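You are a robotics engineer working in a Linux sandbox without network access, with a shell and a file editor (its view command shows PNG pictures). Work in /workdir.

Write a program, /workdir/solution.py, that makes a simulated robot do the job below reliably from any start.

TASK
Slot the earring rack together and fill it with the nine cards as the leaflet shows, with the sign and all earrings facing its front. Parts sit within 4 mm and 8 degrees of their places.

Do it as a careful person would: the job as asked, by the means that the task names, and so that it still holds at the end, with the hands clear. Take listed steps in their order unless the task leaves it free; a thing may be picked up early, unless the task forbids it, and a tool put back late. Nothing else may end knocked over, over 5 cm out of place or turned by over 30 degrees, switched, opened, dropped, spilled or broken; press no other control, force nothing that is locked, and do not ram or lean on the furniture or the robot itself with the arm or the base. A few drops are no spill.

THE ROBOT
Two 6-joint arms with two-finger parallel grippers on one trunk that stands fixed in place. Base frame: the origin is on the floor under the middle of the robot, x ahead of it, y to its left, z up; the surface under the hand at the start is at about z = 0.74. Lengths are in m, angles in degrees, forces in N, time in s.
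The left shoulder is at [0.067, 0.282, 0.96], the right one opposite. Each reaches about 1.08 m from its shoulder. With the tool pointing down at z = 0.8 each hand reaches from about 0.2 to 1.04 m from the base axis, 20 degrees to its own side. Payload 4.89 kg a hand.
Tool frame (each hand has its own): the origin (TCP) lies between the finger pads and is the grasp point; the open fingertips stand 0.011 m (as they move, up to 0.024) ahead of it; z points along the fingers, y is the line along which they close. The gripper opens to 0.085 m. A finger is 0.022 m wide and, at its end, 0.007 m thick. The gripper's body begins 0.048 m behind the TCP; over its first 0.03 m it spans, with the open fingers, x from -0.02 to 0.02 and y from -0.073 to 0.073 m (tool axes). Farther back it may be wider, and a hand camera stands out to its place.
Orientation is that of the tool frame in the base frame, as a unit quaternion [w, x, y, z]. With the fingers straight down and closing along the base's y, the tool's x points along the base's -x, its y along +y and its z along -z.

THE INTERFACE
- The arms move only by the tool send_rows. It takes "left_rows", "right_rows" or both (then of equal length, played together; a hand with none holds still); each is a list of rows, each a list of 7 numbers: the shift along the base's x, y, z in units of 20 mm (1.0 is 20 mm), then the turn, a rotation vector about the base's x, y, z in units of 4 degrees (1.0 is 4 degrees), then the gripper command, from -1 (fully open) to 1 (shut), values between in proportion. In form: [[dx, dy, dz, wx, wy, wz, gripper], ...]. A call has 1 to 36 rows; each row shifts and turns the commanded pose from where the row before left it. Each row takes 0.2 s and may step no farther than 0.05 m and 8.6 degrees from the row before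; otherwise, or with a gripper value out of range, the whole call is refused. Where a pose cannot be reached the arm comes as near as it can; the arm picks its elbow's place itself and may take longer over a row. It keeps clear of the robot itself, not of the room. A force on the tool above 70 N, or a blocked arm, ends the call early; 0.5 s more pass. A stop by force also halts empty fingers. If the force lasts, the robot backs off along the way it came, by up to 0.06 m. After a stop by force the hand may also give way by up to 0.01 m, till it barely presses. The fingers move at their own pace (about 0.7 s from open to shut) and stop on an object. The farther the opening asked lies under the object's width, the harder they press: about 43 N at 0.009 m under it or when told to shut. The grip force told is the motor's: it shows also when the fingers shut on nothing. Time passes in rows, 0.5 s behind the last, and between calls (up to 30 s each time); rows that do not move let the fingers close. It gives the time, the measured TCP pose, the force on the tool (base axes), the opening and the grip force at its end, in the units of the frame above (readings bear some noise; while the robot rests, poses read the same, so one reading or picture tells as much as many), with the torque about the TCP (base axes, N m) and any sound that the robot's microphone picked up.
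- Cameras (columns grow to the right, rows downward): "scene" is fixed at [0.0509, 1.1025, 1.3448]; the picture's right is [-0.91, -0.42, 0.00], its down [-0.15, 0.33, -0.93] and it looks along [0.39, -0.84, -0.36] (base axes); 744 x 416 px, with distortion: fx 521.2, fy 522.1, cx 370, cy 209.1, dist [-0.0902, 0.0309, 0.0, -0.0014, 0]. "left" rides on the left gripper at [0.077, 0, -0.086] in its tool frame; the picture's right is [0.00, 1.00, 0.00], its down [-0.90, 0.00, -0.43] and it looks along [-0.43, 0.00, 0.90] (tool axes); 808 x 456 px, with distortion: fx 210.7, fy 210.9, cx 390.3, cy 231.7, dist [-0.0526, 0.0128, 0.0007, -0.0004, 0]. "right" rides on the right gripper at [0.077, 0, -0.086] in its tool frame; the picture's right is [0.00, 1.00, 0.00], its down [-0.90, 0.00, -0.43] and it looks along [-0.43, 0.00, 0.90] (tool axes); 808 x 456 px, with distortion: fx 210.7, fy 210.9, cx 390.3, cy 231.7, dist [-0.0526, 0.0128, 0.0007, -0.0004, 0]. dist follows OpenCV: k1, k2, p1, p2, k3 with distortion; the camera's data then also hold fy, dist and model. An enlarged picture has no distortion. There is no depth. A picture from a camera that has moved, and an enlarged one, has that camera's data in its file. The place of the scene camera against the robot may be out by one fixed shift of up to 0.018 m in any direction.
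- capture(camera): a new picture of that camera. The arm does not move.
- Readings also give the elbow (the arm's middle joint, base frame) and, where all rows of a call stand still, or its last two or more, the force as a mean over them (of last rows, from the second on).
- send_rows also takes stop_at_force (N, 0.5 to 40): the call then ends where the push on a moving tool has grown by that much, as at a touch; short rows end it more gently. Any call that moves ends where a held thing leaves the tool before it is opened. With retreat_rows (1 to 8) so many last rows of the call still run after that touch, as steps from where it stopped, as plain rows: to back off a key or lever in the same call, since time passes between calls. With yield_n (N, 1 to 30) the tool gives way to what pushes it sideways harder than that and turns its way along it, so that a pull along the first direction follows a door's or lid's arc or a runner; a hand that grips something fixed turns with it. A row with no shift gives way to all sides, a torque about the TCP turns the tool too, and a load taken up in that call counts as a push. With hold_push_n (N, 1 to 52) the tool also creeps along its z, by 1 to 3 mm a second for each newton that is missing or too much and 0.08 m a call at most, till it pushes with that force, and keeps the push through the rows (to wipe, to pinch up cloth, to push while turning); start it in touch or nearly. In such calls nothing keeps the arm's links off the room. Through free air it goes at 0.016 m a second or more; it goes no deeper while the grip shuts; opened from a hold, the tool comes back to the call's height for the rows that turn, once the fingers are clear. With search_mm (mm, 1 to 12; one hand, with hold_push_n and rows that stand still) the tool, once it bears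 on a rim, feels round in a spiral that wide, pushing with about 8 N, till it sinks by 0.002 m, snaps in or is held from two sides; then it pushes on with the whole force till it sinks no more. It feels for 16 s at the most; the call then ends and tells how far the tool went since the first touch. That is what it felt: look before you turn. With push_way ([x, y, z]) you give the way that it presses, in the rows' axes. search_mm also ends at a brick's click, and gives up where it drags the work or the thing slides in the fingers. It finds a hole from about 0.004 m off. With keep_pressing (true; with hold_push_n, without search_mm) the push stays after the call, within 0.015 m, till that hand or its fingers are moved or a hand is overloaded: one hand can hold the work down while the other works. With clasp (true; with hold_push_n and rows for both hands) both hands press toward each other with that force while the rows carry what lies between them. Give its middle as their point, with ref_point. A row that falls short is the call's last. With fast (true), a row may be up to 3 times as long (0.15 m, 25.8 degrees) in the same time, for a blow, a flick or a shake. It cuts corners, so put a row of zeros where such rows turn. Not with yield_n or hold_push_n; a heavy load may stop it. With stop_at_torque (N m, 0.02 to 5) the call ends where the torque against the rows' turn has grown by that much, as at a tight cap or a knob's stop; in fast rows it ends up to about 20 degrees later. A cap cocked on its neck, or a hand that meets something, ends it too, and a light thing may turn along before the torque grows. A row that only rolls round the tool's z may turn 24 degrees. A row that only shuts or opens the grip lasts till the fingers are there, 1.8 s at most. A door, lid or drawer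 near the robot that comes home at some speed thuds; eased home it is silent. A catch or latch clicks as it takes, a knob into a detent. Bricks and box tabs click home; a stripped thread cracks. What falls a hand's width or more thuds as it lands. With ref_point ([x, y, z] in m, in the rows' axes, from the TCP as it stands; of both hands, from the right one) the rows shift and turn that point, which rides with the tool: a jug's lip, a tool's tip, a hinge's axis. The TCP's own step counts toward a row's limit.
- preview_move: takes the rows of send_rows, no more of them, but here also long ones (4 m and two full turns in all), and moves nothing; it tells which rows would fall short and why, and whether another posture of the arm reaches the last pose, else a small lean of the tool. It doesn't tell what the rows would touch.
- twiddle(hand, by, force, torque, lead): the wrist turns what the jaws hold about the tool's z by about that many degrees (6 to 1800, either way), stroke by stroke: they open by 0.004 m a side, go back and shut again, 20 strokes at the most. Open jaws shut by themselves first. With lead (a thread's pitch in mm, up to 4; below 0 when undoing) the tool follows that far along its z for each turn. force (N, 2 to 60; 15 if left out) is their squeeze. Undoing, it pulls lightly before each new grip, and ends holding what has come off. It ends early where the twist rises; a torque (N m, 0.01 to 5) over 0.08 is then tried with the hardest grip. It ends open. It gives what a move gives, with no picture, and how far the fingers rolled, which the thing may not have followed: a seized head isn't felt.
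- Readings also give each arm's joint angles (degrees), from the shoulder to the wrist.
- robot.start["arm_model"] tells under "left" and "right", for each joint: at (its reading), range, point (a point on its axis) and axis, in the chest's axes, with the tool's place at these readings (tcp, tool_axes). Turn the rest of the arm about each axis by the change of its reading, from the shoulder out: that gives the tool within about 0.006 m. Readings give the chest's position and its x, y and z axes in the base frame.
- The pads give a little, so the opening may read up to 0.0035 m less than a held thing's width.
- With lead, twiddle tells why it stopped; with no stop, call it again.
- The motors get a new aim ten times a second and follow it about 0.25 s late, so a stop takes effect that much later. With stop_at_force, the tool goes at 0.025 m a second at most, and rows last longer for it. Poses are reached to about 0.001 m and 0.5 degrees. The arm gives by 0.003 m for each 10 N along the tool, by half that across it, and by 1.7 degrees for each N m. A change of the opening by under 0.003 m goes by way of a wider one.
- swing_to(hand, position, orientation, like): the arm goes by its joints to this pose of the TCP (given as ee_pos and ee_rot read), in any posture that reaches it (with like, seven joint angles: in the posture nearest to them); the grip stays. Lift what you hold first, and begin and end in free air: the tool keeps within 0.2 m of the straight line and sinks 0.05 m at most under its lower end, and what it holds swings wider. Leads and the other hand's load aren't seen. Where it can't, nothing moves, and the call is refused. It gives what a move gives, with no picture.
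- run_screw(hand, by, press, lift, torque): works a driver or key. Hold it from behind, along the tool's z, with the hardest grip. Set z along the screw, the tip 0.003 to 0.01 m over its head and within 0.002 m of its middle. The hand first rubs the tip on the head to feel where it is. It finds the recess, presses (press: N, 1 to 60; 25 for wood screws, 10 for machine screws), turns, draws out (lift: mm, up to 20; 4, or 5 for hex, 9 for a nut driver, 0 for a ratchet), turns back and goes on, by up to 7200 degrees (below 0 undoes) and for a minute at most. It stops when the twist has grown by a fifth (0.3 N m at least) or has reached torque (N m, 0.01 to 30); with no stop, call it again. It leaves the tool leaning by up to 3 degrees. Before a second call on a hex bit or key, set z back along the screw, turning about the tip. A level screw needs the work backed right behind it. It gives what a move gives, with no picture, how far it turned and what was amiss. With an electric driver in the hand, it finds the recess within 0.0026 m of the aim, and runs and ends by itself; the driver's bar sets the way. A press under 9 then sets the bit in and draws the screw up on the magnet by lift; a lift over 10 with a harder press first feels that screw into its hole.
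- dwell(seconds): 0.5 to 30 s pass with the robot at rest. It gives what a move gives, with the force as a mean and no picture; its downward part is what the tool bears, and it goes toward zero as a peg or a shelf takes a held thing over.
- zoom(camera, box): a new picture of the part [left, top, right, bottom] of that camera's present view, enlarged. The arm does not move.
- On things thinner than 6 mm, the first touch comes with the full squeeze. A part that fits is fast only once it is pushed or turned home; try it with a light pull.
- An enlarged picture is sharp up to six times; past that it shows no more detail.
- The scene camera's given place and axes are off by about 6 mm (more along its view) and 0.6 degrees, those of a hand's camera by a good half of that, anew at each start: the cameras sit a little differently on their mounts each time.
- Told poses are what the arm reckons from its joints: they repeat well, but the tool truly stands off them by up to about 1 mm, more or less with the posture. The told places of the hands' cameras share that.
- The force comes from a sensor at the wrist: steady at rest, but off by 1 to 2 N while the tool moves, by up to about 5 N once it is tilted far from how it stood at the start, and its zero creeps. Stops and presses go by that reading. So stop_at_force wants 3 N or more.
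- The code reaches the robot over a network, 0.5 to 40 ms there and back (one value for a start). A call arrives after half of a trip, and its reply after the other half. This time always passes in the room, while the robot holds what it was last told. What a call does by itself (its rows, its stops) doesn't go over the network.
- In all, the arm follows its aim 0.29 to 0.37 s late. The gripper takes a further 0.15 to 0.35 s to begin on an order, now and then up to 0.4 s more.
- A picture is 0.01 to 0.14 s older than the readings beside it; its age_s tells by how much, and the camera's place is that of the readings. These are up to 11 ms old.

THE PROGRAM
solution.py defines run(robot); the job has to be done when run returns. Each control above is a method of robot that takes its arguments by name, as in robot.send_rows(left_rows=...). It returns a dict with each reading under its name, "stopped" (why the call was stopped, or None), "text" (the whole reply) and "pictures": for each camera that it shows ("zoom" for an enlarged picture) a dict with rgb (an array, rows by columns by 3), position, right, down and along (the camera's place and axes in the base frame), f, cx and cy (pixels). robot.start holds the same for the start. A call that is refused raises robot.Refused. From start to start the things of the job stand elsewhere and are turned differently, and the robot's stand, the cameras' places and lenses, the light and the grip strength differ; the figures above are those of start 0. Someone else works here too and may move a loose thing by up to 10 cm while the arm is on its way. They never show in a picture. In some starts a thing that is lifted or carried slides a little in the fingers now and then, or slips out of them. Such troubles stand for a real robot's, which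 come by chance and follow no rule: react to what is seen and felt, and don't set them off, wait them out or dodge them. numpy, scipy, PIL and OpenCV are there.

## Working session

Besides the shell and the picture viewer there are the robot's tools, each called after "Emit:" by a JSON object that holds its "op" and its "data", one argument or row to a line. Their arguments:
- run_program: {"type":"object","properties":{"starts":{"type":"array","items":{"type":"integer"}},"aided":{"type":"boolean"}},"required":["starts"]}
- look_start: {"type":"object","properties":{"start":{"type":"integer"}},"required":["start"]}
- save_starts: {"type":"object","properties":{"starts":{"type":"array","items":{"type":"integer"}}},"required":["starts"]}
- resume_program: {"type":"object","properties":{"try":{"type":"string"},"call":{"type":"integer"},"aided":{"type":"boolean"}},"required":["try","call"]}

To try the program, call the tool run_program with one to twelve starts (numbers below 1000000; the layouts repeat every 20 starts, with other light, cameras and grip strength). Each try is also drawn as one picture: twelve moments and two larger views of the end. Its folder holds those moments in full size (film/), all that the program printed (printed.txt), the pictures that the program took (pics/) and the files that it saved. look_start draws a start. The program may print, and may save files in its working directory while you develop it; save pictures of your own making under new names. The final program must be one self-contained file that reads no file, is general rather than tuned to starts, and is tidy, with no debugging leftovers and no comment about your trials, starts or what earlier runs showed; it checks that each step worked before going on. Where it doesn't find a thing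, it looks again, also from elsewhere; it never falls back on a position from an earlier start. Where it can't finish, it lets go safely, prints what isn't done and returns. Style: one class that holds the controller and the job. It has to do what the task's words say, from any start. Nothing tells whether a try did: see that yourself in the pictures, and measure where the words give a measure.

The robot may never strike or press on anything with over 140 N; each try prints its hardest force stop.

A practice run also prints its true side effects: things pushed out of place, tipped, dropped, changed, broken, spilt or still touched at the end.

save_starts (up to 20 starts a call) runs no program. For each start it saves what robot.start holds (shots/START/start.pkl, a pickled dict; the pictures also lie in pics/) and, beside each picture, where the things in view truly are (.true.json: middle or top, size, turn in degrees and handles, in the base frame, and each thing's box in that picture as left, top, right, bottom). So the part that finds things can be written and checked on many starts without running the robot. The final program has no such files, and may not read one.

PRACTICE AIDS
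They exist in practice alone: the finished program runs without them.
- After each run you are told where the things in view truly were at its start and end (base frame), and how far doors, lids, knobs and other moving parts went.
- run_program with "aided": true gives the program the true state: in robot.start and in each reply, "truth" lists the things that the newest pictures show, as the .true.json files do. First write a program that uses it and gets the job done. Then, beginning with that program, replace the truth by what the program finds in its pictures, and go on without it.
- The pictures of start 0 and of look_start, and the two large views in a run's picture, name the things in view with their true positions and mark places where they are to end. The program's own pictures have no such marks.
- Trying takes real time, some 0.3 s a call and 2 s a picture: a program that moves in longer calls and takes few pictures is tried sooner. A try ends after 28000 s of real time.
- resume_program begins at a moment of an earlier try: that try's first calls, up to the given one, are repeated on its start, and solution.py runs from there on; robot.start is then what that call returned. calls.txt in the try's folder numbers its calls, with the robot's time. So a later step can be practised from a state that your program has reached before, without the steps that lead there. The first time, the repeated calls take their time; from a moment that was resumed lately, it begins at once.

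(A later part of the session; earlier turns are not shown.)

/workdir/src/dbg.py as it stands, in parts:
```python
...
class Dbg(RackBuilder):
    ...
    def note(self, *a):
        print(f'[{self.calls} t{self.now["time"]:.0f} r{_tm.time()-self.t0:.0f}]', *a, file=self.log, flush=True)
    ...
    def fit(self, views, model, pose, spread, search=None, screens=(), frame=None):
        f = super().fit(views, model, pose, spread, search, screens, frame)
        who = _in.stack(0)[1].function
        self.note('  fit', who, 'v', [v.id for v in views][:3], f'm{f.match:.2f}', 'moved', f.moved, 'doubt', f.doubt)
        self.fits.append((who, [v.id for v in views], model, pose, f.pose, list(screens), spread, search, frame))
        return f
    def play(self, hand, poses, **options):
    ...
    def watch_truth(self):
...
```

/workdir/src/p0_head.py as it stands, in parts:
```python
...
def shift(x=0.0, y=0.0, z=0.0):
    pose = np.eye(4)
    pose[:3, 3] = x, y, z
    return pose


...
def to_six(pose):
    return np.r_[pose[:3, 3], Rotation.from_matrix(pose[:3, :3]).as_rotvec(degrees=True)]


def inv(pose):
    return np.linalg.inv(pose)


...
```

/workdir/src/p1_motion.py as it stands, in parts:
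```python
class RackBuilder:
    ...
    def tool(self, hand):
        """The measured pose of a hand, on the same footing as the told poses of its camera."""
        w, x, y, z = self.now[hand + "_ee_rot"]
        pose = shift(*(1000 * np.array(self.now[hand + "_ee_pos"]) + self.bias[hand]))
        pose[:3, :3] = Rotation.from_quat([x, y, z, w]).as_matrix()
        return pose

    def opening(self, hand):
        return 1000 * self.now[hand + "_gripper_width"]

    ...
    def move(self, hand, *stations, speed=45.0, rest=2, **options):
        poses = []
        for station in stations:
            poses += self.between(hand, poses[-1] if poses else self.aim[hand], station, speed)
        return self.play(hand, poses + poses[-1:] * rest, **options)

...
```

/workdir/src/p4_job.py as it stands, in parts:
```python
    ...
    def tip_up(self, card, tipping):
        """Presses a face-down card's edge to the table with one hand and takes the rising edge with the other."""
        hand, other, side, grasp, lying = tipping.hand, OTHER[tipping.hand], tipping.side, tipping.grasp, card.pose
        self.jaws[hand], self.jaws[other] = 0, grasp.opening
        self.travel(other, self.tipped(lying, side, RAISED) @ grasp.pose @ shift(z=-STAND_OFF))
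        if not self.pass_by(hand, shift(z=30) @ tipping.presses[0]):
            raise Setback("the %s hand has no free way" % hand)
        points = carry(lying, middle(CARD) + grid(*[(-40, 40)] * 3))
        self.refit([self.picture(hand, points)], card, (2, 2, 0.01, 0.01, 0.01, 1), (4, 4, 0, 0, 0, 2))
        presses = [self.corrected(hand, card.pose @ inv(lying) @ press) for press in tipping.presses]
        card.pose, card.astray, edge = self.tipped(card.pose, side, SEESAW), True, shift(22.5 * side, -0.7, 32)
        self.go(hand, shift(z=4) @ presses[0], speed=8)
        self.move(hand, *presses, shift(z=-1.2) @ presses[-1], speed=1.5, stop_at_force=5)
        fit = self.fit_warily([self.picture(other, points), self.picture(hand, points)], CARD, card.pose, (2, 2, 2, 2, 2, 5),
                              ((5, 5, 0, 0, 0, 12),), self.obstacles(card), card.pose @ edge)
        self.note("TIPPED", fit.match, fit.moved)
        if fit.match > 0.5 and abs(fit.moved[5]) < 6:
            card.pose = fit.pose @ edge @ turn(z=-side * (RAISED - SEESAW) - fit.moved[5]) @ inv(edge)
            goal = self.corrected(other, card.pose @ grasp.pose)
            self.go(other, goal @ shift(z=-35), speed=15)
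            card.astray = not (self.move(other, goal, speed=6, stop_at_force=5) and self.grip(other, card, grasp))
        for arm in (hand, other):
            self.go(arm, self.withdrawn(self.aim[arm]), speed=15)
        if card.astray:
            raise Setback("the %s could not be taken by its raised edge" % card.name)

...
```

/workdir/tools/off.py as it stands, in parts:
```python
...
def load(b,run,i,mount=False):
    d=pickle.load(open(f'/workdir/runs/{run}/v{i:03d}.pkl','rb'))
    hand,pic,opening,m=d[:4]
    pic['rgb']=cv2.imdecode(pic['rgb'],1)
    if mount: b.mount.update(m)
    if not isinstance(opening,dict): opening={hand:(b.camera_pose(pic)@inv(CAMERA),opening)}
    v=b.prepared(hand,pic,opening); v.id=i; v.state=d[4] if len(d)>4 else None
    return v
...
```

```bash
cd /workdir && sed -n 260,480p src/p4_job.py; cat src/dbg.py; cat exp/one.py; cat tools/mk_resume.py; cat tools/lg.sh
```

```text
                    for side in sides for slant in (-25, 0, 25) for yaw in range(0, 360, 30)]
        if self.meet(hand, stations, self.jaws[other], 0) is None:
            raise Setback("the %s could not be shown to the other hand" % part.name)
        tool = self.tool(hand)
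        views = [self.picture(side, carry(tool, centre + grid(*[(-size, size)] * 3))) for side in (other, hand)]
        fit = self.fit_warily(views, part.model, tool @ part.held, (4, 1, 5, 1.5, 6, 1.5),
                              ((5, 0, 8, 0, 8, 0), (12, 0, 18, 0, 25, 0)), self.obstacles(), tool @ shift(z=18))
        self.note("EXAMINE", part.name, round(fit.match, 2), fit.moved)
        if fit.match < 0.5:
            raise Setback("the %s was not made out in the fingers" % part.name)
        pose = self.best_turn(views, part, fit.pose, fit.pose)
        part.held = inv(tool) @ pose
        part.sure = part.kind != "card" or self.facing(views, part, pose) > 0.3
        if not part.sure:
            raise Setback("the front of the %s was not seen" % part.name)

    def hand_over(self, hand, seats):
        """Passes the held part to the other hand, if possible in a grasp that can put it into one of these seats."""
        part, other = self.load[hand], OTHER[hand]
        kind, giver = KINDS[part.kind], joined([(hand_shape(part.grasp.width + RELEASE), inv(part.held))])
        free = [grasp for grasp in kind.grasps + kind.pinches if not grasp.shut
                and gap(joined([(hand_shape(grasp.opening), grasp.pose @ shift(z=-length)) for length in (0, 30)]), giver) > 2]
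        handy = [grasp for grasp in kind.grasps if any(grasp is some for some in free)
                 and any(self.fits_seat(other, part, grasp.pose, grasp.width, seat) for seat in seats)]
        for options in filter(None, (handy, free)):
            k = self.meet(hand, [(grasp.cost + self.distrust(other, grasp), grasp.pose) for grasp in options], options[0].opening, STAND_OFF)
            if k is not None:
                break
        else:
            raise Setback("the %s cannot be passed to the other hand" % part.name)
        grasp, tool = options[k], self.tool(hand)
        self.jaws[other] = grasp.opening
        self.go(other, tool @ part.held @ grasp.pose @ shift(z=-45), speed=20)
        view = self.picture(other, carry(tool @ part.held, corners(part.model)), 14)
        fit = self.fit_warily([view], part.model, tool @ part.held, (1, 2, 1, 1, 0.5, 1), ((3, 5, 0, 0, 0, 3),), self.obstacles(),
                              tool @ part.held @ grasp.pose @ shift(z=18))
        self.note("HANDOVER", other, round(fit.match, 2), fit.moved, "grasp", to_six(grasp.pose), "tools", tool[:3, 2:].T, self.tool(other)[:3, 2])
        part.pose = fit.pose if fit.match > 0.5 else tool @ part.held
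        goal, width = self.corrected(other, stance(part.pose) @ grasp.pose), part.grasp.width
        if not (self.move(other, goal @ shift(z=-35), goal, speed=7, stop_at_force=5) and self.grip(other, part, grasp)):
            self.failed.append((other, grasp))
            part.sure = False
            self.go(other, goal @ shift(z=-STAND_OFF), speed=20)
            raise Setback("the %s hand did not get hold of the %s" % (other, part.name))
        self.set_jaws(hand, width + RELEASE)
        self.go(hand, self.aim[hand] @ shift(z=-STAND_OFF), speed=20)

    # ------------------------------------------------------------------ putting a part into its seat

    def post_watch(self, hand):
        """Brings the idle hand to where its camera sees the rack's front or back; tells whether it got there."""
        target, side = carry(self.base.pose, [0, 0, 110]), SIDE[hand]
        scenery = joined([(self.scenery(), shift()), (self.keep_out(OTHER[hand]), shift())])
        posts = []
        for bearing, distance in itertools.product(range(65, 156, 10), (400, 470, 540)):
            pose = self.looking(target, side * bearing + 180, 30, distance)
            slant = max(0.8 - abs(np.sin(np.radians(side * bearing - heading(self.base.pose)))), 0)
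            if self.reaches(hand, pose) and self.room(hand, [pose], self.outline(hand), scenery) > 22:
                there = np.allclose(pose, self.aim[hand], atol=0.03, rtol=0.02)
                posts.append((10 * slant + abs(bearing - 120) / 45 + abs(distance - 470) / 100 - 2 * there, there, pose))
        return any(there or self.pass_by(hand, pose) for _, there, pose in sorted(posts, key=lambda post: post[0])[:3])

    def second_view(self, hand, points):
        """The idle hand's picture of these points, put on the footing on which the rack's pose is known."""
        view = self.picture(hand, points, 14)
        fit = self.fit([view], self.group_model(self.base), self.base.pose, (1.5, 1.5, 1.5, 0.05, 0.05, 0.05),
                       (3, 3, 0, 0, 0, 0), self.loads(view))
        if fit.match > 0.4:
            view.told = self.base.pose @ inv(fit.pose) @ view.told
        return view

    def look_at_load(self, hand, seat, watched):
        """Measures the rack, and how the part sits in the fingers; tells whether it sat as it was thought to."""
        part, tool = self.load[hand], self.tool(hand)
        points = np.r_[carry(self.base.pose @ seat, corners(part.model)), carry(tool @ part.held, corners(part.model))]
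        views = [self.picture(hand, points, 14)]
        if not self.refit(views, self.base, (2, 2, 0.7, 0.1, 0.1, 0.6), (3, 3, 0, 0, 0, 0)):
            raise Setback("the rack was not where it had been")
        if watched:
            views.append(self.second_view(OTHER[hand], points))
        fit = self.fit_warily(views, part.model, tool @ part.held, (3, 0.5, 5, 0.4, 4, 0.4),
                              ((4, 0, 8, 0, 7, 0), (9, 0, 20, 0, 12, 0)), self.obstacles(), tool @ shift(z=14))
        self.note('LOAD', part.name, round(fit.match, 2), fit.moved)
        if fit.match > 0.5:
            part.held = inv(tool) @ fit.pose
        return fit.match > 0.5 and np.abs(fit.moved).max() < 3

    def offset(self, hand, seat):
        """The held part's pose against its seat."""
        return to_six(inv(self.base.pose @ seat) @ self.tool(hand) @ self.load[hand].held)

    def place(self, hand, part, seat):
        kind = KINDS[part.kind]
        half = min(np.abs(corners(part.model)[:, :2]).max(), PANEL_XS[1])

        def above(height, aside=(0, 0)):
            return self.base.pose @ seat @ shift(*aside, kind.depth + height) @ inv(part.held)

        self.travel(hand, above(HOVER))
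        watched = self.post_watch(OTHER[hand])
        view = self.picture(hand, carry(self.base.pose, corners(BASE)))
        if not self.refit([view], self.base, (3, 3, 0.7, 0.1, 0.1, 1.5), (5, 5, 0, 0, 0, 2)):
            self.find_again(hand, self.base)
            raise Setback("the rack was not where it had been")
        for aside in ((0, 0), (0, 0), (1, 0.5), (-1, -0.5), (-1, 0.5), (1, -0.5)):
            for _ in range(3):
                self.move(hand, self.corrected(hand, above(12)), speed=10, stop_at_force=5)
                if self.look_at_load(hand, seat, watched):
                    break
            for height in (3.5, 2.5, 2, 2):
                self.move(hand, self.corrected(hand, above(height, aside)), speed=8, stop_at_force=6)
                error = self.offset(hand, seat) - [*aside, 0, 0, 0, 0]
                self.note("error", error)
                if np.hypot(*error[:2]) + half * np.radians(abs(error[5])) < 0.9 or self.now["stopped"]:
                    break
            for force, radius, pace in ((6, 0, 1.4), (11, 0.8, 0.6), (11, 0.8, 0.6)):
                rest = self.offset(hand, seat)[2]
                if rest > 1.8:
                    steps = np.arange(1, (rest + 3.5) / pace + 1)
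                    self.play(hand, [shift(radius * np.cos(k), radius * np.sin(k), -pace * k) @ self.aim[hand] for k in steps],
                              stop_at_force=force)
                    self.note("pressed", self.offset(hand, seat))
            if abs(self.offset(hand, seat)[2]) > 1.8:
                self.look_at_load(hand, seat, watched)
            if abs(self.offset(hand, seat)[2]) < 1.8:
                break
        else:
            self.go(hand, above(HOVER), speed=12)
            self.failed.append((hand, part.grasp))
            part.sure = False
            raise Setback("the %s did not go in" % part.name)
        self.take_seat(part, seat)
        self.let_go(hand, part.pose)
        points = carry(part.pose, corners(part.model))
        view = self.second_view(OTHER[hand], points) if watched else self.picture(hand, points)
        if not self.sits(part, [view]):
            part.host, part.seat, part.astray = None, None, True
            raise Setback("the %s does not seem to sit in its place" % part.name)

    def take_seat(self, part, seat):
        part.host, part.seat, part.pose = self.base, seat, self.base.pose @ seat @ (SAG if part.kind == "card" else shift())

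    def sits(self, part, views):
        """Whether these pictures show a part in its seat."""
        fit = self.fit_warily(views, part.model, part.pose, (1, 1, 3, 2, 2, 0.5), ((0, 0, 14, 6, 6, 0),), self.obstacles(part),
                              part.pose @ shift(*middle(part.model)))
        self.note('VERIFY', part.name, round(fit.match, 2), fit.moved)
        return fit.match > 0.45 and np.all(np.abs(fit.moved) < TOLERANCE)

    # ------------------------------------------------------------------ the job

    def free_seats(self, seats):
        taken = [thing.seat[:3, 3] for thing in self.things if thing.seat is not None]
        return [seat for seat in seats if not any(np.allclose(seat[:3, 3], place) for place in taken)]

    def fetch(self, name, seats):
        """Gets a part of this name into a hand, or at least nearer to that."""
        parts = [thing for thing in self.things if thing.name == name and thing.seat is None]
        parts = [part for part in parts if part.origin is not None] or parts
        part = parts[0]
        if part.astray:
            self.locate(part)
            pivot = shift(*middle(part.model))
            for seat in seats:
                if part.sure and np.all(np.abs(to_six(inv(self.base.pose @ seat @ pivot) @ part.pose @ pivot)) < TOLERANCE):
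                    return self.take_seat(part, seat)
        choice = self.plan(parts, seats) or self.plan_pinch(part)
        face_down = part.kind == "card" and part.pose[2, 1] > 0.98 and part.pose[2, 3] < TABLE + 9
        tipping = face_down and self.plan_tipping(part, part.pose)
        if choice:
            self.pick(*choice)
        elif tipping:
            self.tip_up(part, tipping)
        elif part.host is None:
            self.nudge(part)
        else:
            raise Setback("no hand can take a %s" % name)

    def advance(self, name, seats):
        """Takes the next step towards bringing a part of this name into one of these seats."""
        hand = next((hand for hand in SIDE if self.load[hand] is not None), None)
        if hand is None:
            return self.fetch(name, seats)
        part = self.load[hand]
        if not part.sure:
            return self.examine(hand)
        grip = inv(part.held)
        for seat in sorted(seats, key=lambda seat: self.strain(hand, shift(z=HOVER) @ self.base.pose @ seat @ grip)):
            if self.distrust(hand, part.grasp) < 25 and self.can_deliver(hand, part, grip, part.grasp.width, seat, self.aim[hand]):
                return self.place(hand, part, seat)
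        return self.hand_over(hand, seats)

    def assemble(self):
        for name, seats in LEAFLET_STEPS:
            while self.free_seats(seats):
                free, self.failed, setbacks = self.free_seats(seats), [], []
                for _ in range(30):
                    try:
                        self.advance(name, free)
                    except Setback as setback:
                        self.note("SETBACK", setback)
                        setbacks.append(str(setback))
                    if len(self.free_seats(seats)) < len(free):
                        break
                    if setbacks and setbacks.count(setbacks[-1]) > 3:
                        raise Setback(setbacks[-1])
                else:
                    raise Setback("no %s could be brought into its place" % name)

    def run(self):
        for hand in SIDE:
            self.go(hand, shift(z=max(1080 - self.aim[hand][2, 3], 0)) @ self.aim[hand])
        for hand in SIDE:
            self.go(hand, self.parking(hand))
        self.take_stock()
        self.assemble()
        for hand in SIDE:
            self.park(hand)


import pickle as _pk, time as _tm, traceback as _tb, inspect as _in
np.set_printoptions(precision=2, suppress=True, linewidth=200)
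class Dbg(RackBuilder):
    count = 0
    def __init__(self, robot):
        self.log = open('log.txt', 'w'); self.t0 = _tm.time(); self.calls = 0; self.depth = 0; self.fits = []
        super().__init__(robot)
    def note(self, *a):
        print(f'[{self.calls} t{self.now["time"]:.0f} r{_tm.time()-self.t0:.0f}]', *a, file=self.log, flush=True)
    def prepared(self, hand, picture, opening):
        view = super().prepared(hand, picture, opening)
        self.count += 1; self.calls += 1
        view.id = self.count
        pic = dict(picture); pic['rgb'] = cv2.imencode('.jpg', picture['rgb'], [1, 97, cv2.IMWRITE_JPEG_SAMPLING_FACTOR, cv2.IMWRITE_JPEG_SAMPLING_FACTOR_444])[1]
        _pk.dump((hand, pic, opening, dict(self.mount), self.state()), open(f'v{self.count:03d}.pkl', 'wb'))
        return view
    def state(self):
        ix = lambda t: next((i for i, o in enumerate(self.things) if o is t), None)
        return dict(things=[{**{k: v for k, v in vars(t).items() if k not in ('model', 'host', 'grasp')}, 'grasp': t.grasp and dict(vars(t.grasp)), 'host': ix(t.host), 'origin': t.origin and (ix(t.origin[0]), t.origin[1])} for t in self.things],
                    load={h: ix(p) for h, p in self.load.items()}, table=self.table_colour, walls=(self.corner.centres[1, 0] - self.corner.halves[1, 0], self.corner.centres[2, 1] + self.corner.halves[2, 1]), truth=self.now.get('truth'))
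    def fit(self, views, model, pose, spread, search=None, screens=(), frame=None):
        f = super().fit(views, model, pose, spread, search, screens, frame)
        who = _in.stack(0)[1].function
        self.note('  fit', who, 'v', [v.id for v in views][:3], f'm{f.match:.2f}', 'moved', f.moved, 'doubt', f.doubt)
        self.fits.append((who, [v.id for v in views], model, pose, f.pose, list(screens), spread, search, frame))
        return f
    def play(self, hand, poses, **options):
        self.calls += (len(poses) + 35) // 36; ok = super().play(hand, poses, **options)
        n = self.now
        if not ok or options or self.load[hand] is not None:
            self.note('  play', hand[0], len(poses), options or '', 'err', to_six(inv(poses[-1]) @ self.tool(hand)), 'F', np.array(n[hand + '_ft_force']), 'T', np.array(n[hand + '_wrist_torque']), f'w{self.opening(hand):.1f}', n['stopped'] or '')
        self.watch_truth()
        for line in n['text'].split('\n'):
            if any(k in line.lower() for k in ('sound', 'heard', 'thud', 'click', 'short')): self.note('  TEXT', line[:300])
        return ok
    known = None
    def watch_truth(self):
        T = self.now.get('truth')
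        if not T: return
        if self.known is None: self.known = []
        for t in T:
            c = np.array(t['centre']) * 1000
            if not any(k in t['name'] for k in ('rack', 'panel', 'rail', 'card', 'sign')): continue
            held = [h for h, p in self.load.items() if p is not None and p.kind in t['name'] and np.linalg.norm(carry(self.tool(h) @ p.held, corners(p.model).max(0) * [0, 0, .5]) - c) < 15]
            if held:
                h = held[0]; p = self.load[h]
                self.note('    held', carry(inv(self.tool(h) @ p.held), c) - corners(p.model).max(0) * [0, 0, .5], t['tilt'])
                continue
            if not any(n == t['name'] and np.linalg.norm(c - k) < 4 for n, k in self.known):
                if self.things: self.note('  TRUTH', t['name'], c, t['yaw'], t['tilt'])
                self.known.append((t['name'], c))
    def calibrate(self, hand):
        super().calibrate(hand); self.note('CAL', hand, to_six(self.mount[hand]), to_six(self.base.pose))
    def pick(self, hand, part, grasp):
        self.note('PICK', part.name, part.pose[:3, 3], hand, 'tip', (grasp.pose @ shift(z=24))[:3, 3], 'z', grasp.pose[:3, 2], 'w', grasp.width, 'world z', (part.pose @ grasp.pose)[:3, 2])
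        super().pick(hand, part, grasp)
    def tip_up(self, card, t):
        self.note('TIP_UP', t.hand, t.side, card.pose[:3, 3]); super().tip_up(card, t)
    def take_seat(self, part, seat):
        self.note('SEATED', part.name, seat[:3, 3]); super().take_seat(part, seat)
    dice = None
    def follow(self, hand, poses):
        part = self.load[hand]
        if self.dice is None: self.dice = np.random.default_rng(int(1e5 * abs(self.robot.start['left_ee_pos'][1])) + SEED)
        if part is not None and len(poses) > 14 and _in.stack(0)[4].function == 'place' and not hasattr(part, 'dropped'):
            part.dropped = True
            if self.dice.uniform() < DROP.get(part.kind, 0):
                steps = np.cumsum([np.linalg.norm((a - b)[:3, 3]) + 3 for a, b in zip(poses, poses[1:])])
                k = int(np.searchsorted(steps, self.dice.uniform(*DROP_AT) * steps[-1]))
                self.note('FORCED DROP', part.name, poses[k][:3, 3])
                send, self.load[hand] = self.robot.send_rows, None
                class R:
                    n = 0
                    def send_rows(r, **o):
                        for row in o[hand + '_rows']:
                            r.n += 1
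                            if r.n >= k: row[6] = 1 - 2 * (part.grasp.width + 9) / OPEN
                        return send(**o)
                robot, self.robot = self.robot, R()
                self.play(hand, poses[:k + 3]); self.robot = robot
                self.load[hand] = part; self.play(hand, [self.aim[hand]] * 4)
                poses = poses[k + 3:]
        super().follow(hand, poses)


DROP, DROP_AT, SEED = {}, (0, 1), 0
def run(robot):
    b = Dbg(robot)
    finish(b, b.run)


def finish(b, job):
    try:
        job()
    except Exception:
        print(_tb.format_exc()[-200:]); b.note(_tb.format_exc())
        try:
            for h in SIDE: b.play(h, [b.aim[h]] * 4); b.picture(h)
        except Exception: pass
    _pk.dump([(w, i, dict(vars(m)), p, q, [(dict(vars(a)), c) for a, c in s], sp, se, fr) for w, i, m, p, q, s, sp, se, fr in b.fits], open('fits.pkl', 'wb'))
    print('t', b.now['time'], 'pics', b.count, 'real', round(_tm.time() - b.t0))
def experiment(b):
    part = next(t for t in b.things if t.origin is not None and t.seat is None)
    if part not in b.load.values() if False else all(part is not p for p in b.load.values()): part.astray = True
    seats = dict(LEAFLET_STEPS)[part.name]; n = len(b.free_seats(seats)); bad = 0
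    for _ in range(16):
        try: b.advance(part.name, b.free_seats(seats))
        except Setback as e:
            b.note('SETBACK', e); bad += 1
            if bad > 2: break
        if len(b.free_seats(seats)) < n: break
    for h in SIDE: b.park(h)
# mk_resume.py RUN VIEW BODYFILE : a solution.py that takes up the state of an earlier try (development only)
import sys,pickle,base64,glob,zlib,re
import numpy as np
run,i,body=sys.argv[1],int(sys.argv[2]),open(sys.argv[3]).read()
d=pickle.load(open(f'/workdir/runs/{run}/v{i:03d}.pkl','rb'))
n=int(re.search(r'start(\d+)',run).group(1))
st=dict(d[4]); st.pop('truth',None)
plain=lambda o: {k:plain(v) for k,v in o.items()} if isinstance(o,dict) else [plain(v) for v in o] if isinstance(o,(list,tuple)) else ('ARR',o.tolist()) if isinstance(o,np.ndarray) else o.item() if isinstance(o,np.generic) else o
for t in st['things']:
    o=t.get('origin')
    if o is not None and not isinstance(o[0],(int,type(None))):
        t['origin']=(next(k for k,u in enumerate(st['things']) if u['kind']==o[0].kind),o[1])
blob=repr(plain(dict(state=st,mount=d[3])))
src=''.join(open(f).read() for f in sorted(glob.glob('/workdir/src/p*.py')))+open('/workdir/src/dbg.py').read()
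src+=f'''

def _arr(o):
    if isinstance(o, tuple) and len(o) == 2 and o[0] == 'ARR': return np.array(o[1])
    if isinstance(o, dict): return {{k: _arr(v) for k, v in o.items()}}
    if isinstance(o, list): return [_arr(v) for v in o]
    return o
SAVED = _arr({blob})
def run(robot):
    start = dict(robot.start); start['pictures'] = {{h: robot.capture(camera=h)['pictures'][h] for h in SIDE}}
    class R:
        def __getattr__(self, k): return start if k == 'start' else getattr(robot, k)
    b = Dbg(R()); st = SAVED['state']; b.mount = SAVED['mount']; b.table_colour = st['table']
    for t in st['things']:
        n = b.add(t['kind'], t['pose']); vars(n).update(t)
    for t in b.things:
        t.host = None if t.host is None else b.things[t.host]
        if t.origin is not None: t.origin = (t if t.origin[0] is None else b.things[t.origin[0]], t.origin[1])
        if t.origin is not None and t.origin[1][2, 3] > 500: t.origin = (t.origin[0], inv(t.origin[0].pose) @ t.origin[1])
        t.grasp = t.grasp and SimpleNamespace(**t.grasp)
    b.base = b.things[0]; b.load = {{h: None if k is None else b.things[k] for h, k in st['load'].items()}}
    b.corner = corner_shape(*st.get('walls', (985, -585)))
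    b.jaws = {{h: b.load[h].grasp.shut if b.load[h] else b.opening(h) for h in SIDE}}
    finish(b, lambda: experiment(b))
'''+body
open('/workdir/solution.py','w').write(src); compile(src,'s','exec'); print('ok')
# compact log filter: lg.sh run
sed -e 's/doubt.*//' -e 's/ T \[[^]]*\]//' -e "s/{'stop_at_force': /SF/" -e 's/stopped in row/STOP/' -e 's/(left hand): the force on the tool changed.*//' -e 's/(right hand): the force on the tool changed.*//' -e 's/  */ /g' -e 's/ r[0-9]*\]/]/' -e 's/\[ /[/g' /workdir/runs/$1/log.txt
```

```bash
cd /workdir && ls runs | tail -20; ls runs/013_start9; cat runs/013_start9/printed.txt | cut -c1-220; cat runs/013_start9/calls.txt | sed -n 1,60p | cut -c1-220
```

```text
009_start4
009_start6
009_start7
009_start8
009_start9
010_start10
010_start15
010_start16
010_start17
010_start18
010_start19
010_start2
010_start4
010_start6
010_start7
010_start8
010_start9
011_start9
012_start9
013_start9
calls.txt
film
film.png
fits.pkl
log.txt
pics
printed.txt
solution.py
v001.pkl
v002.pkl
v003.pkl
v004.pkl
v005.pkl
v006.pkl
v007.pkl
v008.pkl
v009.pkl
v010.pkl
v011.pkl
v012.pkl
v013.pkl
v014.pkl
v015.pkl
v016.pkl
v017.pkl
v018.pkl
v019.pkl
v020.pkl
v021.pkl
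v022.pkl
v023.pkl
v024.pkl
v025.pkl
v026.pkl
v027.pkl
v028.pkl
v029.pkl
t 594.1 pics 29 real 400
1 1.3 s send_rows
2 2.5 s send_rows
3 6.4 s send_rows
4 9.6 s send_rows
5 12.5 s send_rows
6 12.5 s zoom
7 15.4 s send_rows
8 15.4 s zoom
9 20.3 s send_rows
10 20.3 s zoom
11 25.6 s send_rows
12 28.5 s send_rows
13 28.5 s zoom
14 31.4 s send_rows
15 31.4 s zoom
16 36.3 s send_rows
17 36.3 s zoom
18 41.6 s send_rows
19 55.6 s send_rows
20 55.6 s zoom
21 57.9 s send_rows
22 58.0 s zoom
23 62.9 s send_rows
24 62.9 s zoom
25 65.4 s send_rows
26 65.4 s zoom
27 73.3 s send_rows
28 74.2 s send_rows
29 74.2 s zoom
30 76.7 s send_rows
31 76.7 s zoom
32 86.0 s send_rows
33 89.7 s send_rows
34 89.7 s zoom
35 92.0 s send_rows
36 92.0 s zoom
37 96.9 s send_rows
38 96.9 s zoom
39 99.5 s send_rows
40 99.5 s zoom
41 107.5 s send_rows
42 108.5 s send_rows
43 108.5 s zoom
44 111.0 s send_rows
45 111.0 s zoom
46 121.6 s send_rows
47 121.7 s zoom
48 125.7 s send_rows
49 125.7 s zoom
50 130.8 s send_rows
51 130.8 s zoom
52 134.2 s send_rows
53 135.4 s send_rows
54 137.2 s send_rows
55 145.4 s send_rows
56 151.3 s send_rows
57 156.0 s send_rows
58 156.0 s zoom
59 158.1 s send_rows
60 158.1 s zoom
```

```bash
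cd /workdir && sh tools/lg.sh 013_start9 | grep -v "fit refit\|fit locate\|fit best_turn\|fit <listcomp>" | cut -c1-230 | sed -n 1,90p; cat tools/ov.py; cat tools/raw.py; cat tools/off.py
```

```text
[1 t348] TRUTH rack base [484. -57. 749.] 98.0 0
[1 t348] TRUTH stepped side panel [472. 27. 846.] 98.0 0
[1 t348] TRUTH stepped side panel [496. -141. 846.] 98.0 0
[1 t348] TRUTH slotted rail [532. -51. 782.] -82.0 0
[1 t348] TRUTH black earring card [661. 288. 779.] -82.0 2
[1 t348] TRUTH black earring card [639. 120. 743.] -20.0 90
[1 t348] TRUTH black earring card [731. 370. 779.] -82.0 2
[1 t348] TRUTH slotted rail [492. -56. 812.] -82.0 0
[1 t348] TRUTH white earring card [651. 360. 779.] -82.0 2
[1 t348] TRUTH white earring card [701. 294. 779.] -82.0 2
[1 t348] TRUTH white earring card [750. 228. 779.] -82.0 2
[1 t348] TRUTH slotted rail [452. -61. 842.] -82.0 0
[1 t348] TRUTH brown earring card [671. 217. 779.] -82.0 2
[1 t348] TRUTH brown earring card [691. 365. 779.] -82.0 2
[1 t348] TRUTH brown earring card [740. 299. 779.] -82.0 2
[1 t348] TRUTH green sign [819. -238. 769.] -91.0 0
[10 t369] HUNT black card [(0.7, 0.88, array([639., 119., 745.]))]
[10 t369] TURNS [0.18 0.48 0.18 0.48] [0.88 0.88 0.88 0.88]
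[10 t369] LOCATE black card [638.65 119.14 745.1 ] y [-0. 0. 1.] z [-0.34 -0.94 0. ] False False
[10 t369] NUDGE left [638.65 119.14 749.8 ] [688.65 32.54 749.8 ] -70.30298044425993 False 90 0
[12 t386] play l 21 SF3} err [-0.53 -0.18 -3.65 0.16 -0.32 -0.08] F [-0.3 -0.2 1.8] w0.0 STOP 21 
[13 t387] play l 4 {'hold_push_n': 6, 'push_way': [0, 0, -1]} err [0. -0.1 0.1 -0. 0.16 -0. ] F [-0.9 0.1 5.8] w0.0 
[14 t392] play l 19 {'hold_push_n': 6, 'push_way': [0, 0, -1]} err [-0.75 0.09 0.2 -0.42 0.39 -0. ] F [-1.4 2.3 6.7] w0.0 
[14 t392] TRUTH black earring card [698. 42. 743.] -90.0 90
[25 t415] HUNT black card [(0.73, 0.98, array([697., 42., 745.]))]
[25 t415] TURNS [0.28 0.59 0.28 0.58] [0.99 0.99 0.99 0.99]
[25 t415] LOCATE black card [697.39 41.62 745.1 ] y [0. -0. 1.] z [-1. 0. 0.] False False
[25 t415] TIP_UP left -1.0 [729.39 41.48 745.1 ]
[31 t446] play l 14 SF5} err [-0.18 -0.09 0.02 0.14 -0.11 0.06] F [0.2 0.2 0.9] w0.0 
[31 t446] TRUTH black earring card [698. 45. 752.] -90.0 90
[33 t446] fit fit_warily v [12, 13] m0.54 moved [0.72 0.37 -0.8 0.3 -2.65 0.3 ] 
[33 t446] fit fit_warily v [12, 13] m0.76 moved [0.22 0.31 -0.89 0.07 -0.42 2.03] 
[33 t446] TIPPED 0.7586206896551724 [0.22 0.31 -0.89 0.07 -0.42 2.03]
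[35 t451] play r 11 SF5} err [0.59 -0.59 -0.24 0.04 -0.08 -0.18] F [1.1 1.3 -3. ] w20.4 
[37 t454] held [1.16 -3.24 -2.54] 90
[39 t458] TRUTH black earring card [700. 35. 743.] -90.0 90
[39 t458] SETBACK the black card slipped out of the fingers
[50 t486] HUNT black card [(0.73, 0.92, array([700., 35., 745.]))]
[50 t486] TURNS [0.22 0.52 0.22 0.53] [0.92 0.92 0.92 0.92]
[50 t486] LOCATE black card [699.89 35.1 745.1 ] y [0. 0. 1.] z [-1. 0. 0.] False False
[50 t486] TIP_UP left -1.0 [731.89 35.02 745.1 ]
[56 t517] play l 14 SF5} err [1.13 -0.22 -0.31 0.14 -0.44 0.18] F [0.5 -0.1 1. ] w0.0 
[56 t517] TRUTH black earring card [701. 36. 750.] -90.0 90
[58 t517] fit fit_warily v [20, 21] m0.49 moved [0.16 1.45 1.22 0.23 0.32 -4.79] 
[58 t517] fit fit_warily v [20, 21] m0.76 moved [0.3 1.48 0.58 0.41 -0.04 -8.15] 
[58 t517] TIPPED 0.7604166666666666 [0.3 1.48 0.58 0.41 -0.04 -8.15]
[60 t521] SETBACK the black card could not be taken by its raised edge
[71 t548] HUNT black card [(0.76, 0.92, array([700., 33., 745.]))]
[71 t548] TURNS [0.22 0.52 0.22 0.52] [0.92 0.92 0.92 0.92]
[71 t548] LOCATE black card [700.01 33.16 745.1 ] y [0. 0. 1.] z [-1. -0.01 0. ] False False
[71 t548] TIP_UP left -1.0 [732.01 33.32 745.1 ]
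[77 t580] play l 14 SF5} err [1.02 -0.2 -0.31 0.29 -0.3 -0.18] F [0.7 0.3 1. ] w0.0 
[79 t580] fit fit_warily v [28, 29] m0.22 moved [0.25 1.44 0.5 -1.85 -0.56 -2.02] 
[79 t580] fit fit_warily v [28, 29] m0.55 moved [0.92 -3.48 -0.35 0.27 0.32 -8.16] 
[79 t580] TIPPED 0.5533980582524272 [0.92 -3.48 -0.35 0.27 0.32 -8.16]
[81 t584] SETBACK the black card could not be taken by its raised edge
from off import *
run=sys.argv[1]; b=builder(int(run.split('start')[1])); F=fits(run)
ims=[]
for a in sys.argv[4:]:
    im=overlay(b,run,int(a.strip('r')),F,raw='r' in a); cv2.putText(im,a,(5,25),0,0.8,(255,255,255),2); ims.append(im)
sheet(ims,int(sys.argv[2]),float(sys.argv[3]),flip=False)
from off import *
ims=[]
for a in sys.argv[3:]:
    run,i=a.split(':'); d=pickle.load(open(f'/workdir/runs/{run}/v{int(i):03d}.pkl','rb')); im=cv2.imdecode(d[1]['rgb'],1)[::-1,::-1,::-1].copy()
    cv2.putText(im,a,(5,25),0,0.7,(255,255,255),2); ims.append(im)
sheet(ims,int(sys.argv[1]),float(sys.argv[2]),flip=False)
import glob,pickle,json,sys,re,time
import numpy as np, cv2
src=''.join(open(f).read() for f in sorted(glob.glob('/workdir/src/p*.py')))
exec(compile(src,'core','exec'))
np.set_printoptions(precision=2,suppress=True,linewidth=170)
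from types import SimpleNamespace as NS
def builder(start=0):
    s=pickle.load(open(f'/workdir/shots/{start%20}/start.pkl','rb'))
    return RackBuilder(NS(start=s))
def load(b,run,i,mount=False):
    d=pickle.load(open(f'/workdir/runs/{run}/v{i:03d}.pkl','rb'))
    hand,pic,opening,m=d[:4]
    pic['rgb']=cv2.imdecode(pic['rgb'],1)
    if mount: b.mount.update(m)
    if not isinstance(opening,dict): opening={hand:(b.camera_pose(pic)@inv(CAMERA),opening)}
    v=b.prepared(hand,pic,opening); v.id=i; v.state=d[4] if len(d)>4 else None
    return v
def truth(i,name):
    T={}
    for c in ('scene','left','right'):
        for t in json.load(open(f'/workdir/shots/{i%20}/pics/000_{c}.true.json'))['things']:
            T[(t['name'],tuple(t['centre']))]=t
    out=[]
    for t in T.values():
        if name in t['name']:
            z=746 if 'base' in name else t['foot_top_z'][0]*1000
            out.append(shift(t['centre'][0]*1000,t['centre'][1]*1000,z)@turn(z=t['yaw']))
    return out
def draw(b,v,items,im=None,screens=(),step=2.0):
    im=v.rgb[:,:,::-1].copy() if im is None else im
    for k,(model,pose) in enumerate(items):
        ends=carry(pose,model.edges[:,:2]); eye=b.eye(v)[:3,3]
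        facing=np.einsum("ikj,ij->ik", model.edges[:, 2:] @ pose[:3, :3].T, unit(eye - ends.mean(axis=1)))
        P=np.concatenate([np.linspace(a,c,max(3,int(np.linalg.norm(a-c)/step))) for a,c in ends[facing.max(1)>0.02]])
        P=P[b.in_sight(v,P,[*items,*screens])]
        for u in b.project(v,P)[0]:
            cv2.circle(im,(int(u[0]*16),int(u[1]*16)),10,[(0,0,255),(0,255,0),(255,0,255),(0,255,255)][k%4],-1,cv2.LINE_AA,4)
    return im
def sheet(ims,cols=2,sc=1,out='/workdir/view/a.jpg',flip=True):
    ims=[cv2.resize(i[::-1,::-1] if flip else i,None,fx=sc,fy=sc,interpolation=cv2.INTER_AREA) for i in ims]
    while len(ims)%cols: ims.append(np.zeros_like(ims[0]))
    cv2.imwrite(out,np.vstack([np.hstack(ims[i:i+cols]) for i in range(0,len(ims),cols)]))
def fits(run):
    F=pickle.load(open(f'/workdir/runs/{run}/fits.pkl','rb'))
    return [NS(who=w,ids=i,model=NS(**m),before=p,after=q,screens=[(NS(**a),c) for a,c in s],spread=sp,search=se,frame=fr) for w,i,m,p,q,s,sp,se,fr in F]
def overlay(b,run,i,F,step=2.0,raw=False):
    v=load(b,run,i,True); im=v.rgb[:,:,::-1].copy()
    if not raw:
        for k,f in enumerate([f for f in F if i in f.ids and len(f.ids)<3]):
            if f.who=='second_view':
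                if f.after is not None: v.told=f.before@inv(f.after)@v.told
                continue
            ends=carry(f.after,f.model.edges[:,:2]); eye=b.eye(v)[:3,3]
            facing=np.einsum("ikj,ij->ik", f.model.edges[:, 2:] @ f.after[:3, :3].T, unit(eye - ends.mean(axis=1)))
            P=np.concatenate([np.linspace(a,c,max(3,int(np.linalg.norm(a-c)/step))) for a,c in ends[facing.max(1)>0.02]])
            P=P[b.in_sight(v,P,[(f.model,f.after),*f.screens])]
            for u in b.project(v,P)[0]:
                cv2.circle(im,(int(u[0]*16),int(u[1]*16)),10,[(0,0,255),(0,255,0),(255,0,255),(0,255,255)][k%4],-1,cv2.LINE_AA,4)
    return im
def restore(run,i=None):
    b=builder(int(run.split('start')[1]))
    i=i or len(glob.glob(f'/workdir/runs/{run}/v*.pkl'))
    v=load(b,run,i,True); st=v.state
    b.things=[NS(**t,model=MODELS[t['kind']]) for t in st['things']]
    for t in b.things: t.host=None if t.host is None else b.things[t.host]
    for t in b.things:
        if not hasattr(t,'sure'):
            t.sure=True; t.astray=False; t.grasp=None
            if t.origin: t.origin=(t if t.origin[0] is None else next(u for u in b.things if u.kind==t.origin[0].kind),t.origin[1]); t.origin=(t.origin[0],inv(t.origin[0].pose)@t.origin[1])
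        else:
            if t.origin: t.origin=(b.things[t.origin[0]],t.origin[1])
            t.grasp=t.grasp and NS(**t.grasp)
    if 'walls' in st: b.corner=corner_shape(*st['walls'])
    b.note=lambda *a:print('   ',*a)
    b.load={h:None if k is None else b.things[k] for h,k in st['load'].items()}
    b.base=b.things[0]; b.table_colour=st['table']; b.aim=dict(v.tools)
    return b,v
def fake(b):
    def play(hand,poses,**o):
        for p in poses:
            d=to_six(inv(b.aim[hand])@p); assert np.linalg.norm(d[:3])<=50 and np.linalg.norm(d[3:])<=8.6,d
            b.aim[hand]=p
        b.now=dict(b.now,stopped=None); return True
    b.play=play; b.tool=lambda h:b.aim[h]; b.aim={h:b.parking(h) for h in SIDE}
    b.opening=lambda h:max(b.jaws[h],1.4); b.holds=lambda h,g:True
    b.picture=lambda *a:None; b.refit=lambda *a:True
    b.fit_warily=lambda v,m,pose,*a:NS(pose=pose,match=1.0,moved=np.zeros(6)); b.best_turn=lambda v,p,pose,f:pose; b.facing=lambda *a:1
    b.second_view=lambda *a:None
    def place(hand,part,seat): print('    PLACE',hand); b.take_seat(part,seat); b.load[hand]=None
    b.place=place
    def locate(part): part.astray=False; part.sure=False
    b.locate=locate
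```

```bash
cd /workdir/tools && python3 ov.py 013_start9 2 0.9 12 13 20 21 && sed -n 170,190p ../runs/013_start9/calls.txt; ls ../runs/013_start9/film ../runs/013_start9/pics | head -60
```

```text
170 405.6 s zoom
171 410.7 s send_rows
172 410.7 s zoom
173 414.9 s send_rows
174 414.9 s zoom
175 430.2 s send_rows
176 435.5 s send_rows
177 440.4 s send_rows
178 440.4 s zoom
179 442.1 s send_rows
180 445.6 s send_rows
181 445.6 s zoom
182 445.6 s zoom
183 448.2 s send_rows
184 451.1 s send_rows
185 452.3 s send_rows
186 454.5 s send_rows
187 456.5 s send_rows
188 457.8 s send_rows
189 461.3 s send_rows
190 461.3 s zoom
../runs/013_start9/film:
00_345s.png
01_363s.png
02_386s.png
03_411s.png
04_435s.png
05_461s.png
06_461s.png
07_486s.png
08_514s.png
09_544s.png
10_575s.png
11_594s.png

../runs/013_start9/pics:
179_zoom.json
179_zoom.png
180_left.json
180_left.png
181_right.json
181_right.png
183_zoom.json
183_zoom.png
185_zoom.json
185_zoom.png
187_zoom.json
187_zoom.png
190_zoom.json
190_zoom.png
192_zoom.json
192_zoom.png
200_zoom.json
200_zoom.png
202_zoom.json
202_zoom.png
204_zoom.json
204_zoom.png
207_zoom.json
207_zoom.png
209_zoom.json
209_zoom.png
214_zoom.json
214_zoom.png
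217_zoom.json
217_zoom.png
218_zoom.json
218_zoom.png
227_zoom.json
227_zoom.png
229_zoom.json
229_zoom.png
232_zoom.json
232_zoom.png
234_zoom.json
234_zoom.png
237_zoom.json
237_zoom.png
241_zoom.json
241_zoom.png
245_zoom.json
```

View /workdir/view/a.jpg

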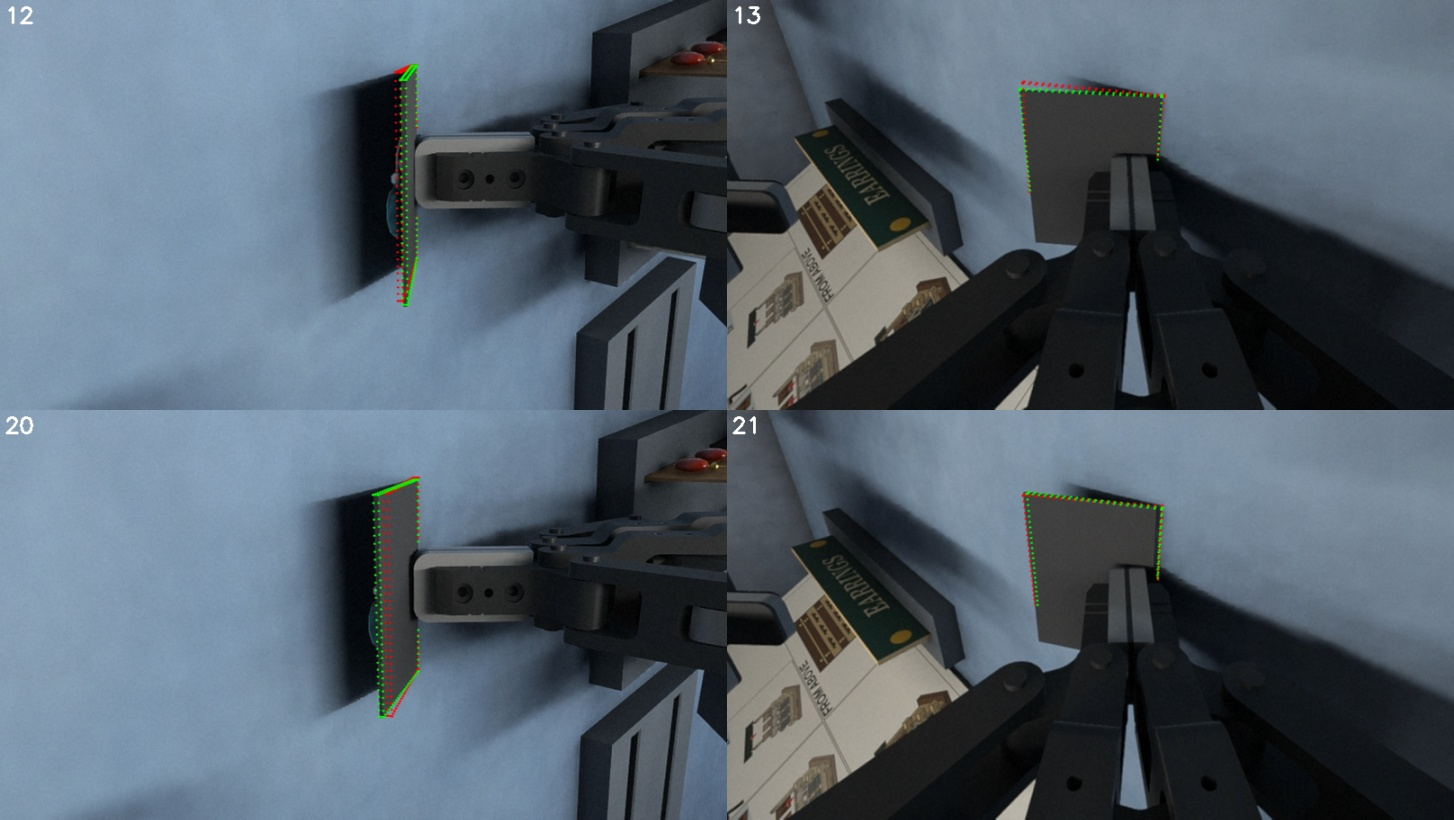

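```bash
cd /workdir && python3 - <<'E'
import re
p='src/dbg.py'; s=open(p).read()
old=s[s.index("    def play(self, hand, poses, **options):"):s.index("    known = None")]
new='''    def play(self, hand, poses, **options):
        self.calls += (len(poses) + 35) // 36; ok = None; had = any(p is not None for p in self.load.values())
        try:
            ok = super().play(hand, poses, **options)
        finally:
            n = self.now
            if not ok or options or had or len(poses) == 1:
                self.note('  play', hand[0], len(poses), options or '', 'err', to_six(inv(poses[-1]) @ self.tool(hand)), 'F', np.array(n[hand + '_ft_force']), 'T', np.array(n[hand + '_wrist_torque']), f'w{self.opening("left"):.1f}/{self.opening("right"):.1f}', n['stopped'] or '')
            self.watch_truth()
            for line in n['text'].split('\\n'):
                if any(k in line.lower() for k in ('sound', 'heard', 'thud', 'click', 'short', 'slid', 'slip')): self.note('  TEXT', line[:300])
        return ok
'''
s=s.replace(old,new); open(p,'w').write(s)
p='src/p4_job.py'; s=open(p).read()
s=s.replace("self.move(hand, *presses, shift(z=-1.2) @ presses[-1], speed=1.5, stop_at_force=5)","self.move(hand, *presses, shift(z=-5) @ presses[-1], speed=1.2, stop_at_force=3.5)")
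s=s.replace("abs(fit.moved[5]) < 6:","abs(fit.moved[5]) < 7:")
open(p,'w').write(s)
E
python3 tools/mk_resume.py 013_start9 6 exp/one.py; sed -n 160,176p runs/013_start9/calls.txt; python3 - <<'E'
import pickle
for i in (5,6,7,10,11):
    d=pickle.load(open(f'/workdir/runs/013_start9/v{i:03d}.pkl','rb'))
    print(i,[(t['name'],t['pose'][:3,3].round(),t['astray']) for t in d[4]['things'] if t['origin'] is not None and t['seat'] is None])
E
```

```text
ok
160 380.9 s send_rows
161 385.8 s send_rows
162 387.2 s send_rows
163 391.6 s send_rows
164 393.2 s send_rows
165 395.7 s send_rows
166 395.7 s zoom
167 400.6 s send_rows
168 400.6 s zoom
169 405.6 s send_rows
170 405.6 s zoom
171 410.7 s send_rows
172 410.7 s zoom
173 414.9 s send_rows
174 414.9 s zoom
175 430.2 s send_rows
176 435.5 s send_rows
5 [('black card', array([616., 116., 850.]), True)]
6 [('black card', array([721.,  33., 745.]), True)]
7 [('black card', array([721.,  33., 745.]), True)]
10 [('black card', array([721.,  33., 745.]), True)]
11 [('black card', array([729.,  41., 745.]), False)]
```

Emit:
{"op": "resume_program", "data": {
  "try": "013_start9",
  "call": 164,
  "aided": true
}}

```text
start 9: the program ran to its end; ended at 535 s after 53 calls; force stops 0; side effects: none; picture: runs/014_start9/film.png
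truly, at the start (base frame, m): rack base middle [0.484, -0.057, 0.749], turned 98.0 degrees; stepped side panel middle [0.872, 0.286, 0.846], turned -83.0 degrees; stepped side panel middle [0.878, 0.232, 0.846], turned -83.0 degrees; slotted rail middle [0.467, -0.312, 0.751], turned -109.0 degrees; black earring card middle [0.661, 0.288, 0.779], turned -82.0 degrees; black earring card middle [0.71, 0.222, 0.779], turned -82.0 degrees; black earring card middle [0.731, 0.37, 0.779], turned -82.0 degrees; slotted rail middle [0.662, -0.227, 0.751], turned -82.0 degrees; white earring card middle [0.651, 0.36, 0.779], turned -82.0 degrees; white earring card middle [0.701, 0.294, 0.779], turned -82.0 degrees; white earring card middle [0.75, 0.228, 0.779], turned -82.0 degrees; slotted rail middle [0.719, -0.221, 0.751], turned -92.0 degrees; brown earring card middle [0.671, 0.217, 0.779], turned -82.0 degrees; brown earring card middle [0.691, 0.365, 0.779], turned -82.0 degrees; brown earring card middle [0.74, 0.299, 0.779], turned -82.0 degrees; green sign middle [0.819, -0.238, 0.769], turned -91.0 degrees
truly, at the end (base frame, m): rack base middle [0.484, -0.057, 0.749], turned 98.0 degrees; stepped side panel middle [0.472, 0.027, 0.846], turned 98.0 degrees; stepped side panel middle [0.496, -0.141, 0.846], turned 98.0 degrees; slotted rail middle [0.532, -0.051, 0.782], turned -82.0 degrees; black earring card middle [0.661, 0.288, 0.779], turned -82.0 degrees; black earring card middle [0.526, 0.013, 0.815], turned 98.0 degrees; black earring card middle [0.731, 0.37, 0.779], turned -82.0 degrees; slotted rail middle [0.492, -0.056, 0.812], turned -82.0 degrees; white earring card middle [0.651, 0.36, 0.779], turned -82.0 degrees; white earring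 card middle [0.701, 0.294, 0.779], turned -82.0 degrees; white earring card middle [0.75, 0.228, 0.779], turned -82.0 degrees; slotted rail middle [0.452, -0.061, 0.842], turned -82.0 degrees; brown earring card middle [0.671, 0.217, 0.779], turned -82.0 degrees; brown earring card middle [0.691, 0.365, 0.779], turned -82.0 degrees; brown earring card middle [0.74, 0.299, 0.779], turned -82.0 degrees; green sign middle [0.819, -0.238, 0.769], turned -91.0 degrees
t 535.3 pics 15 real 237
```

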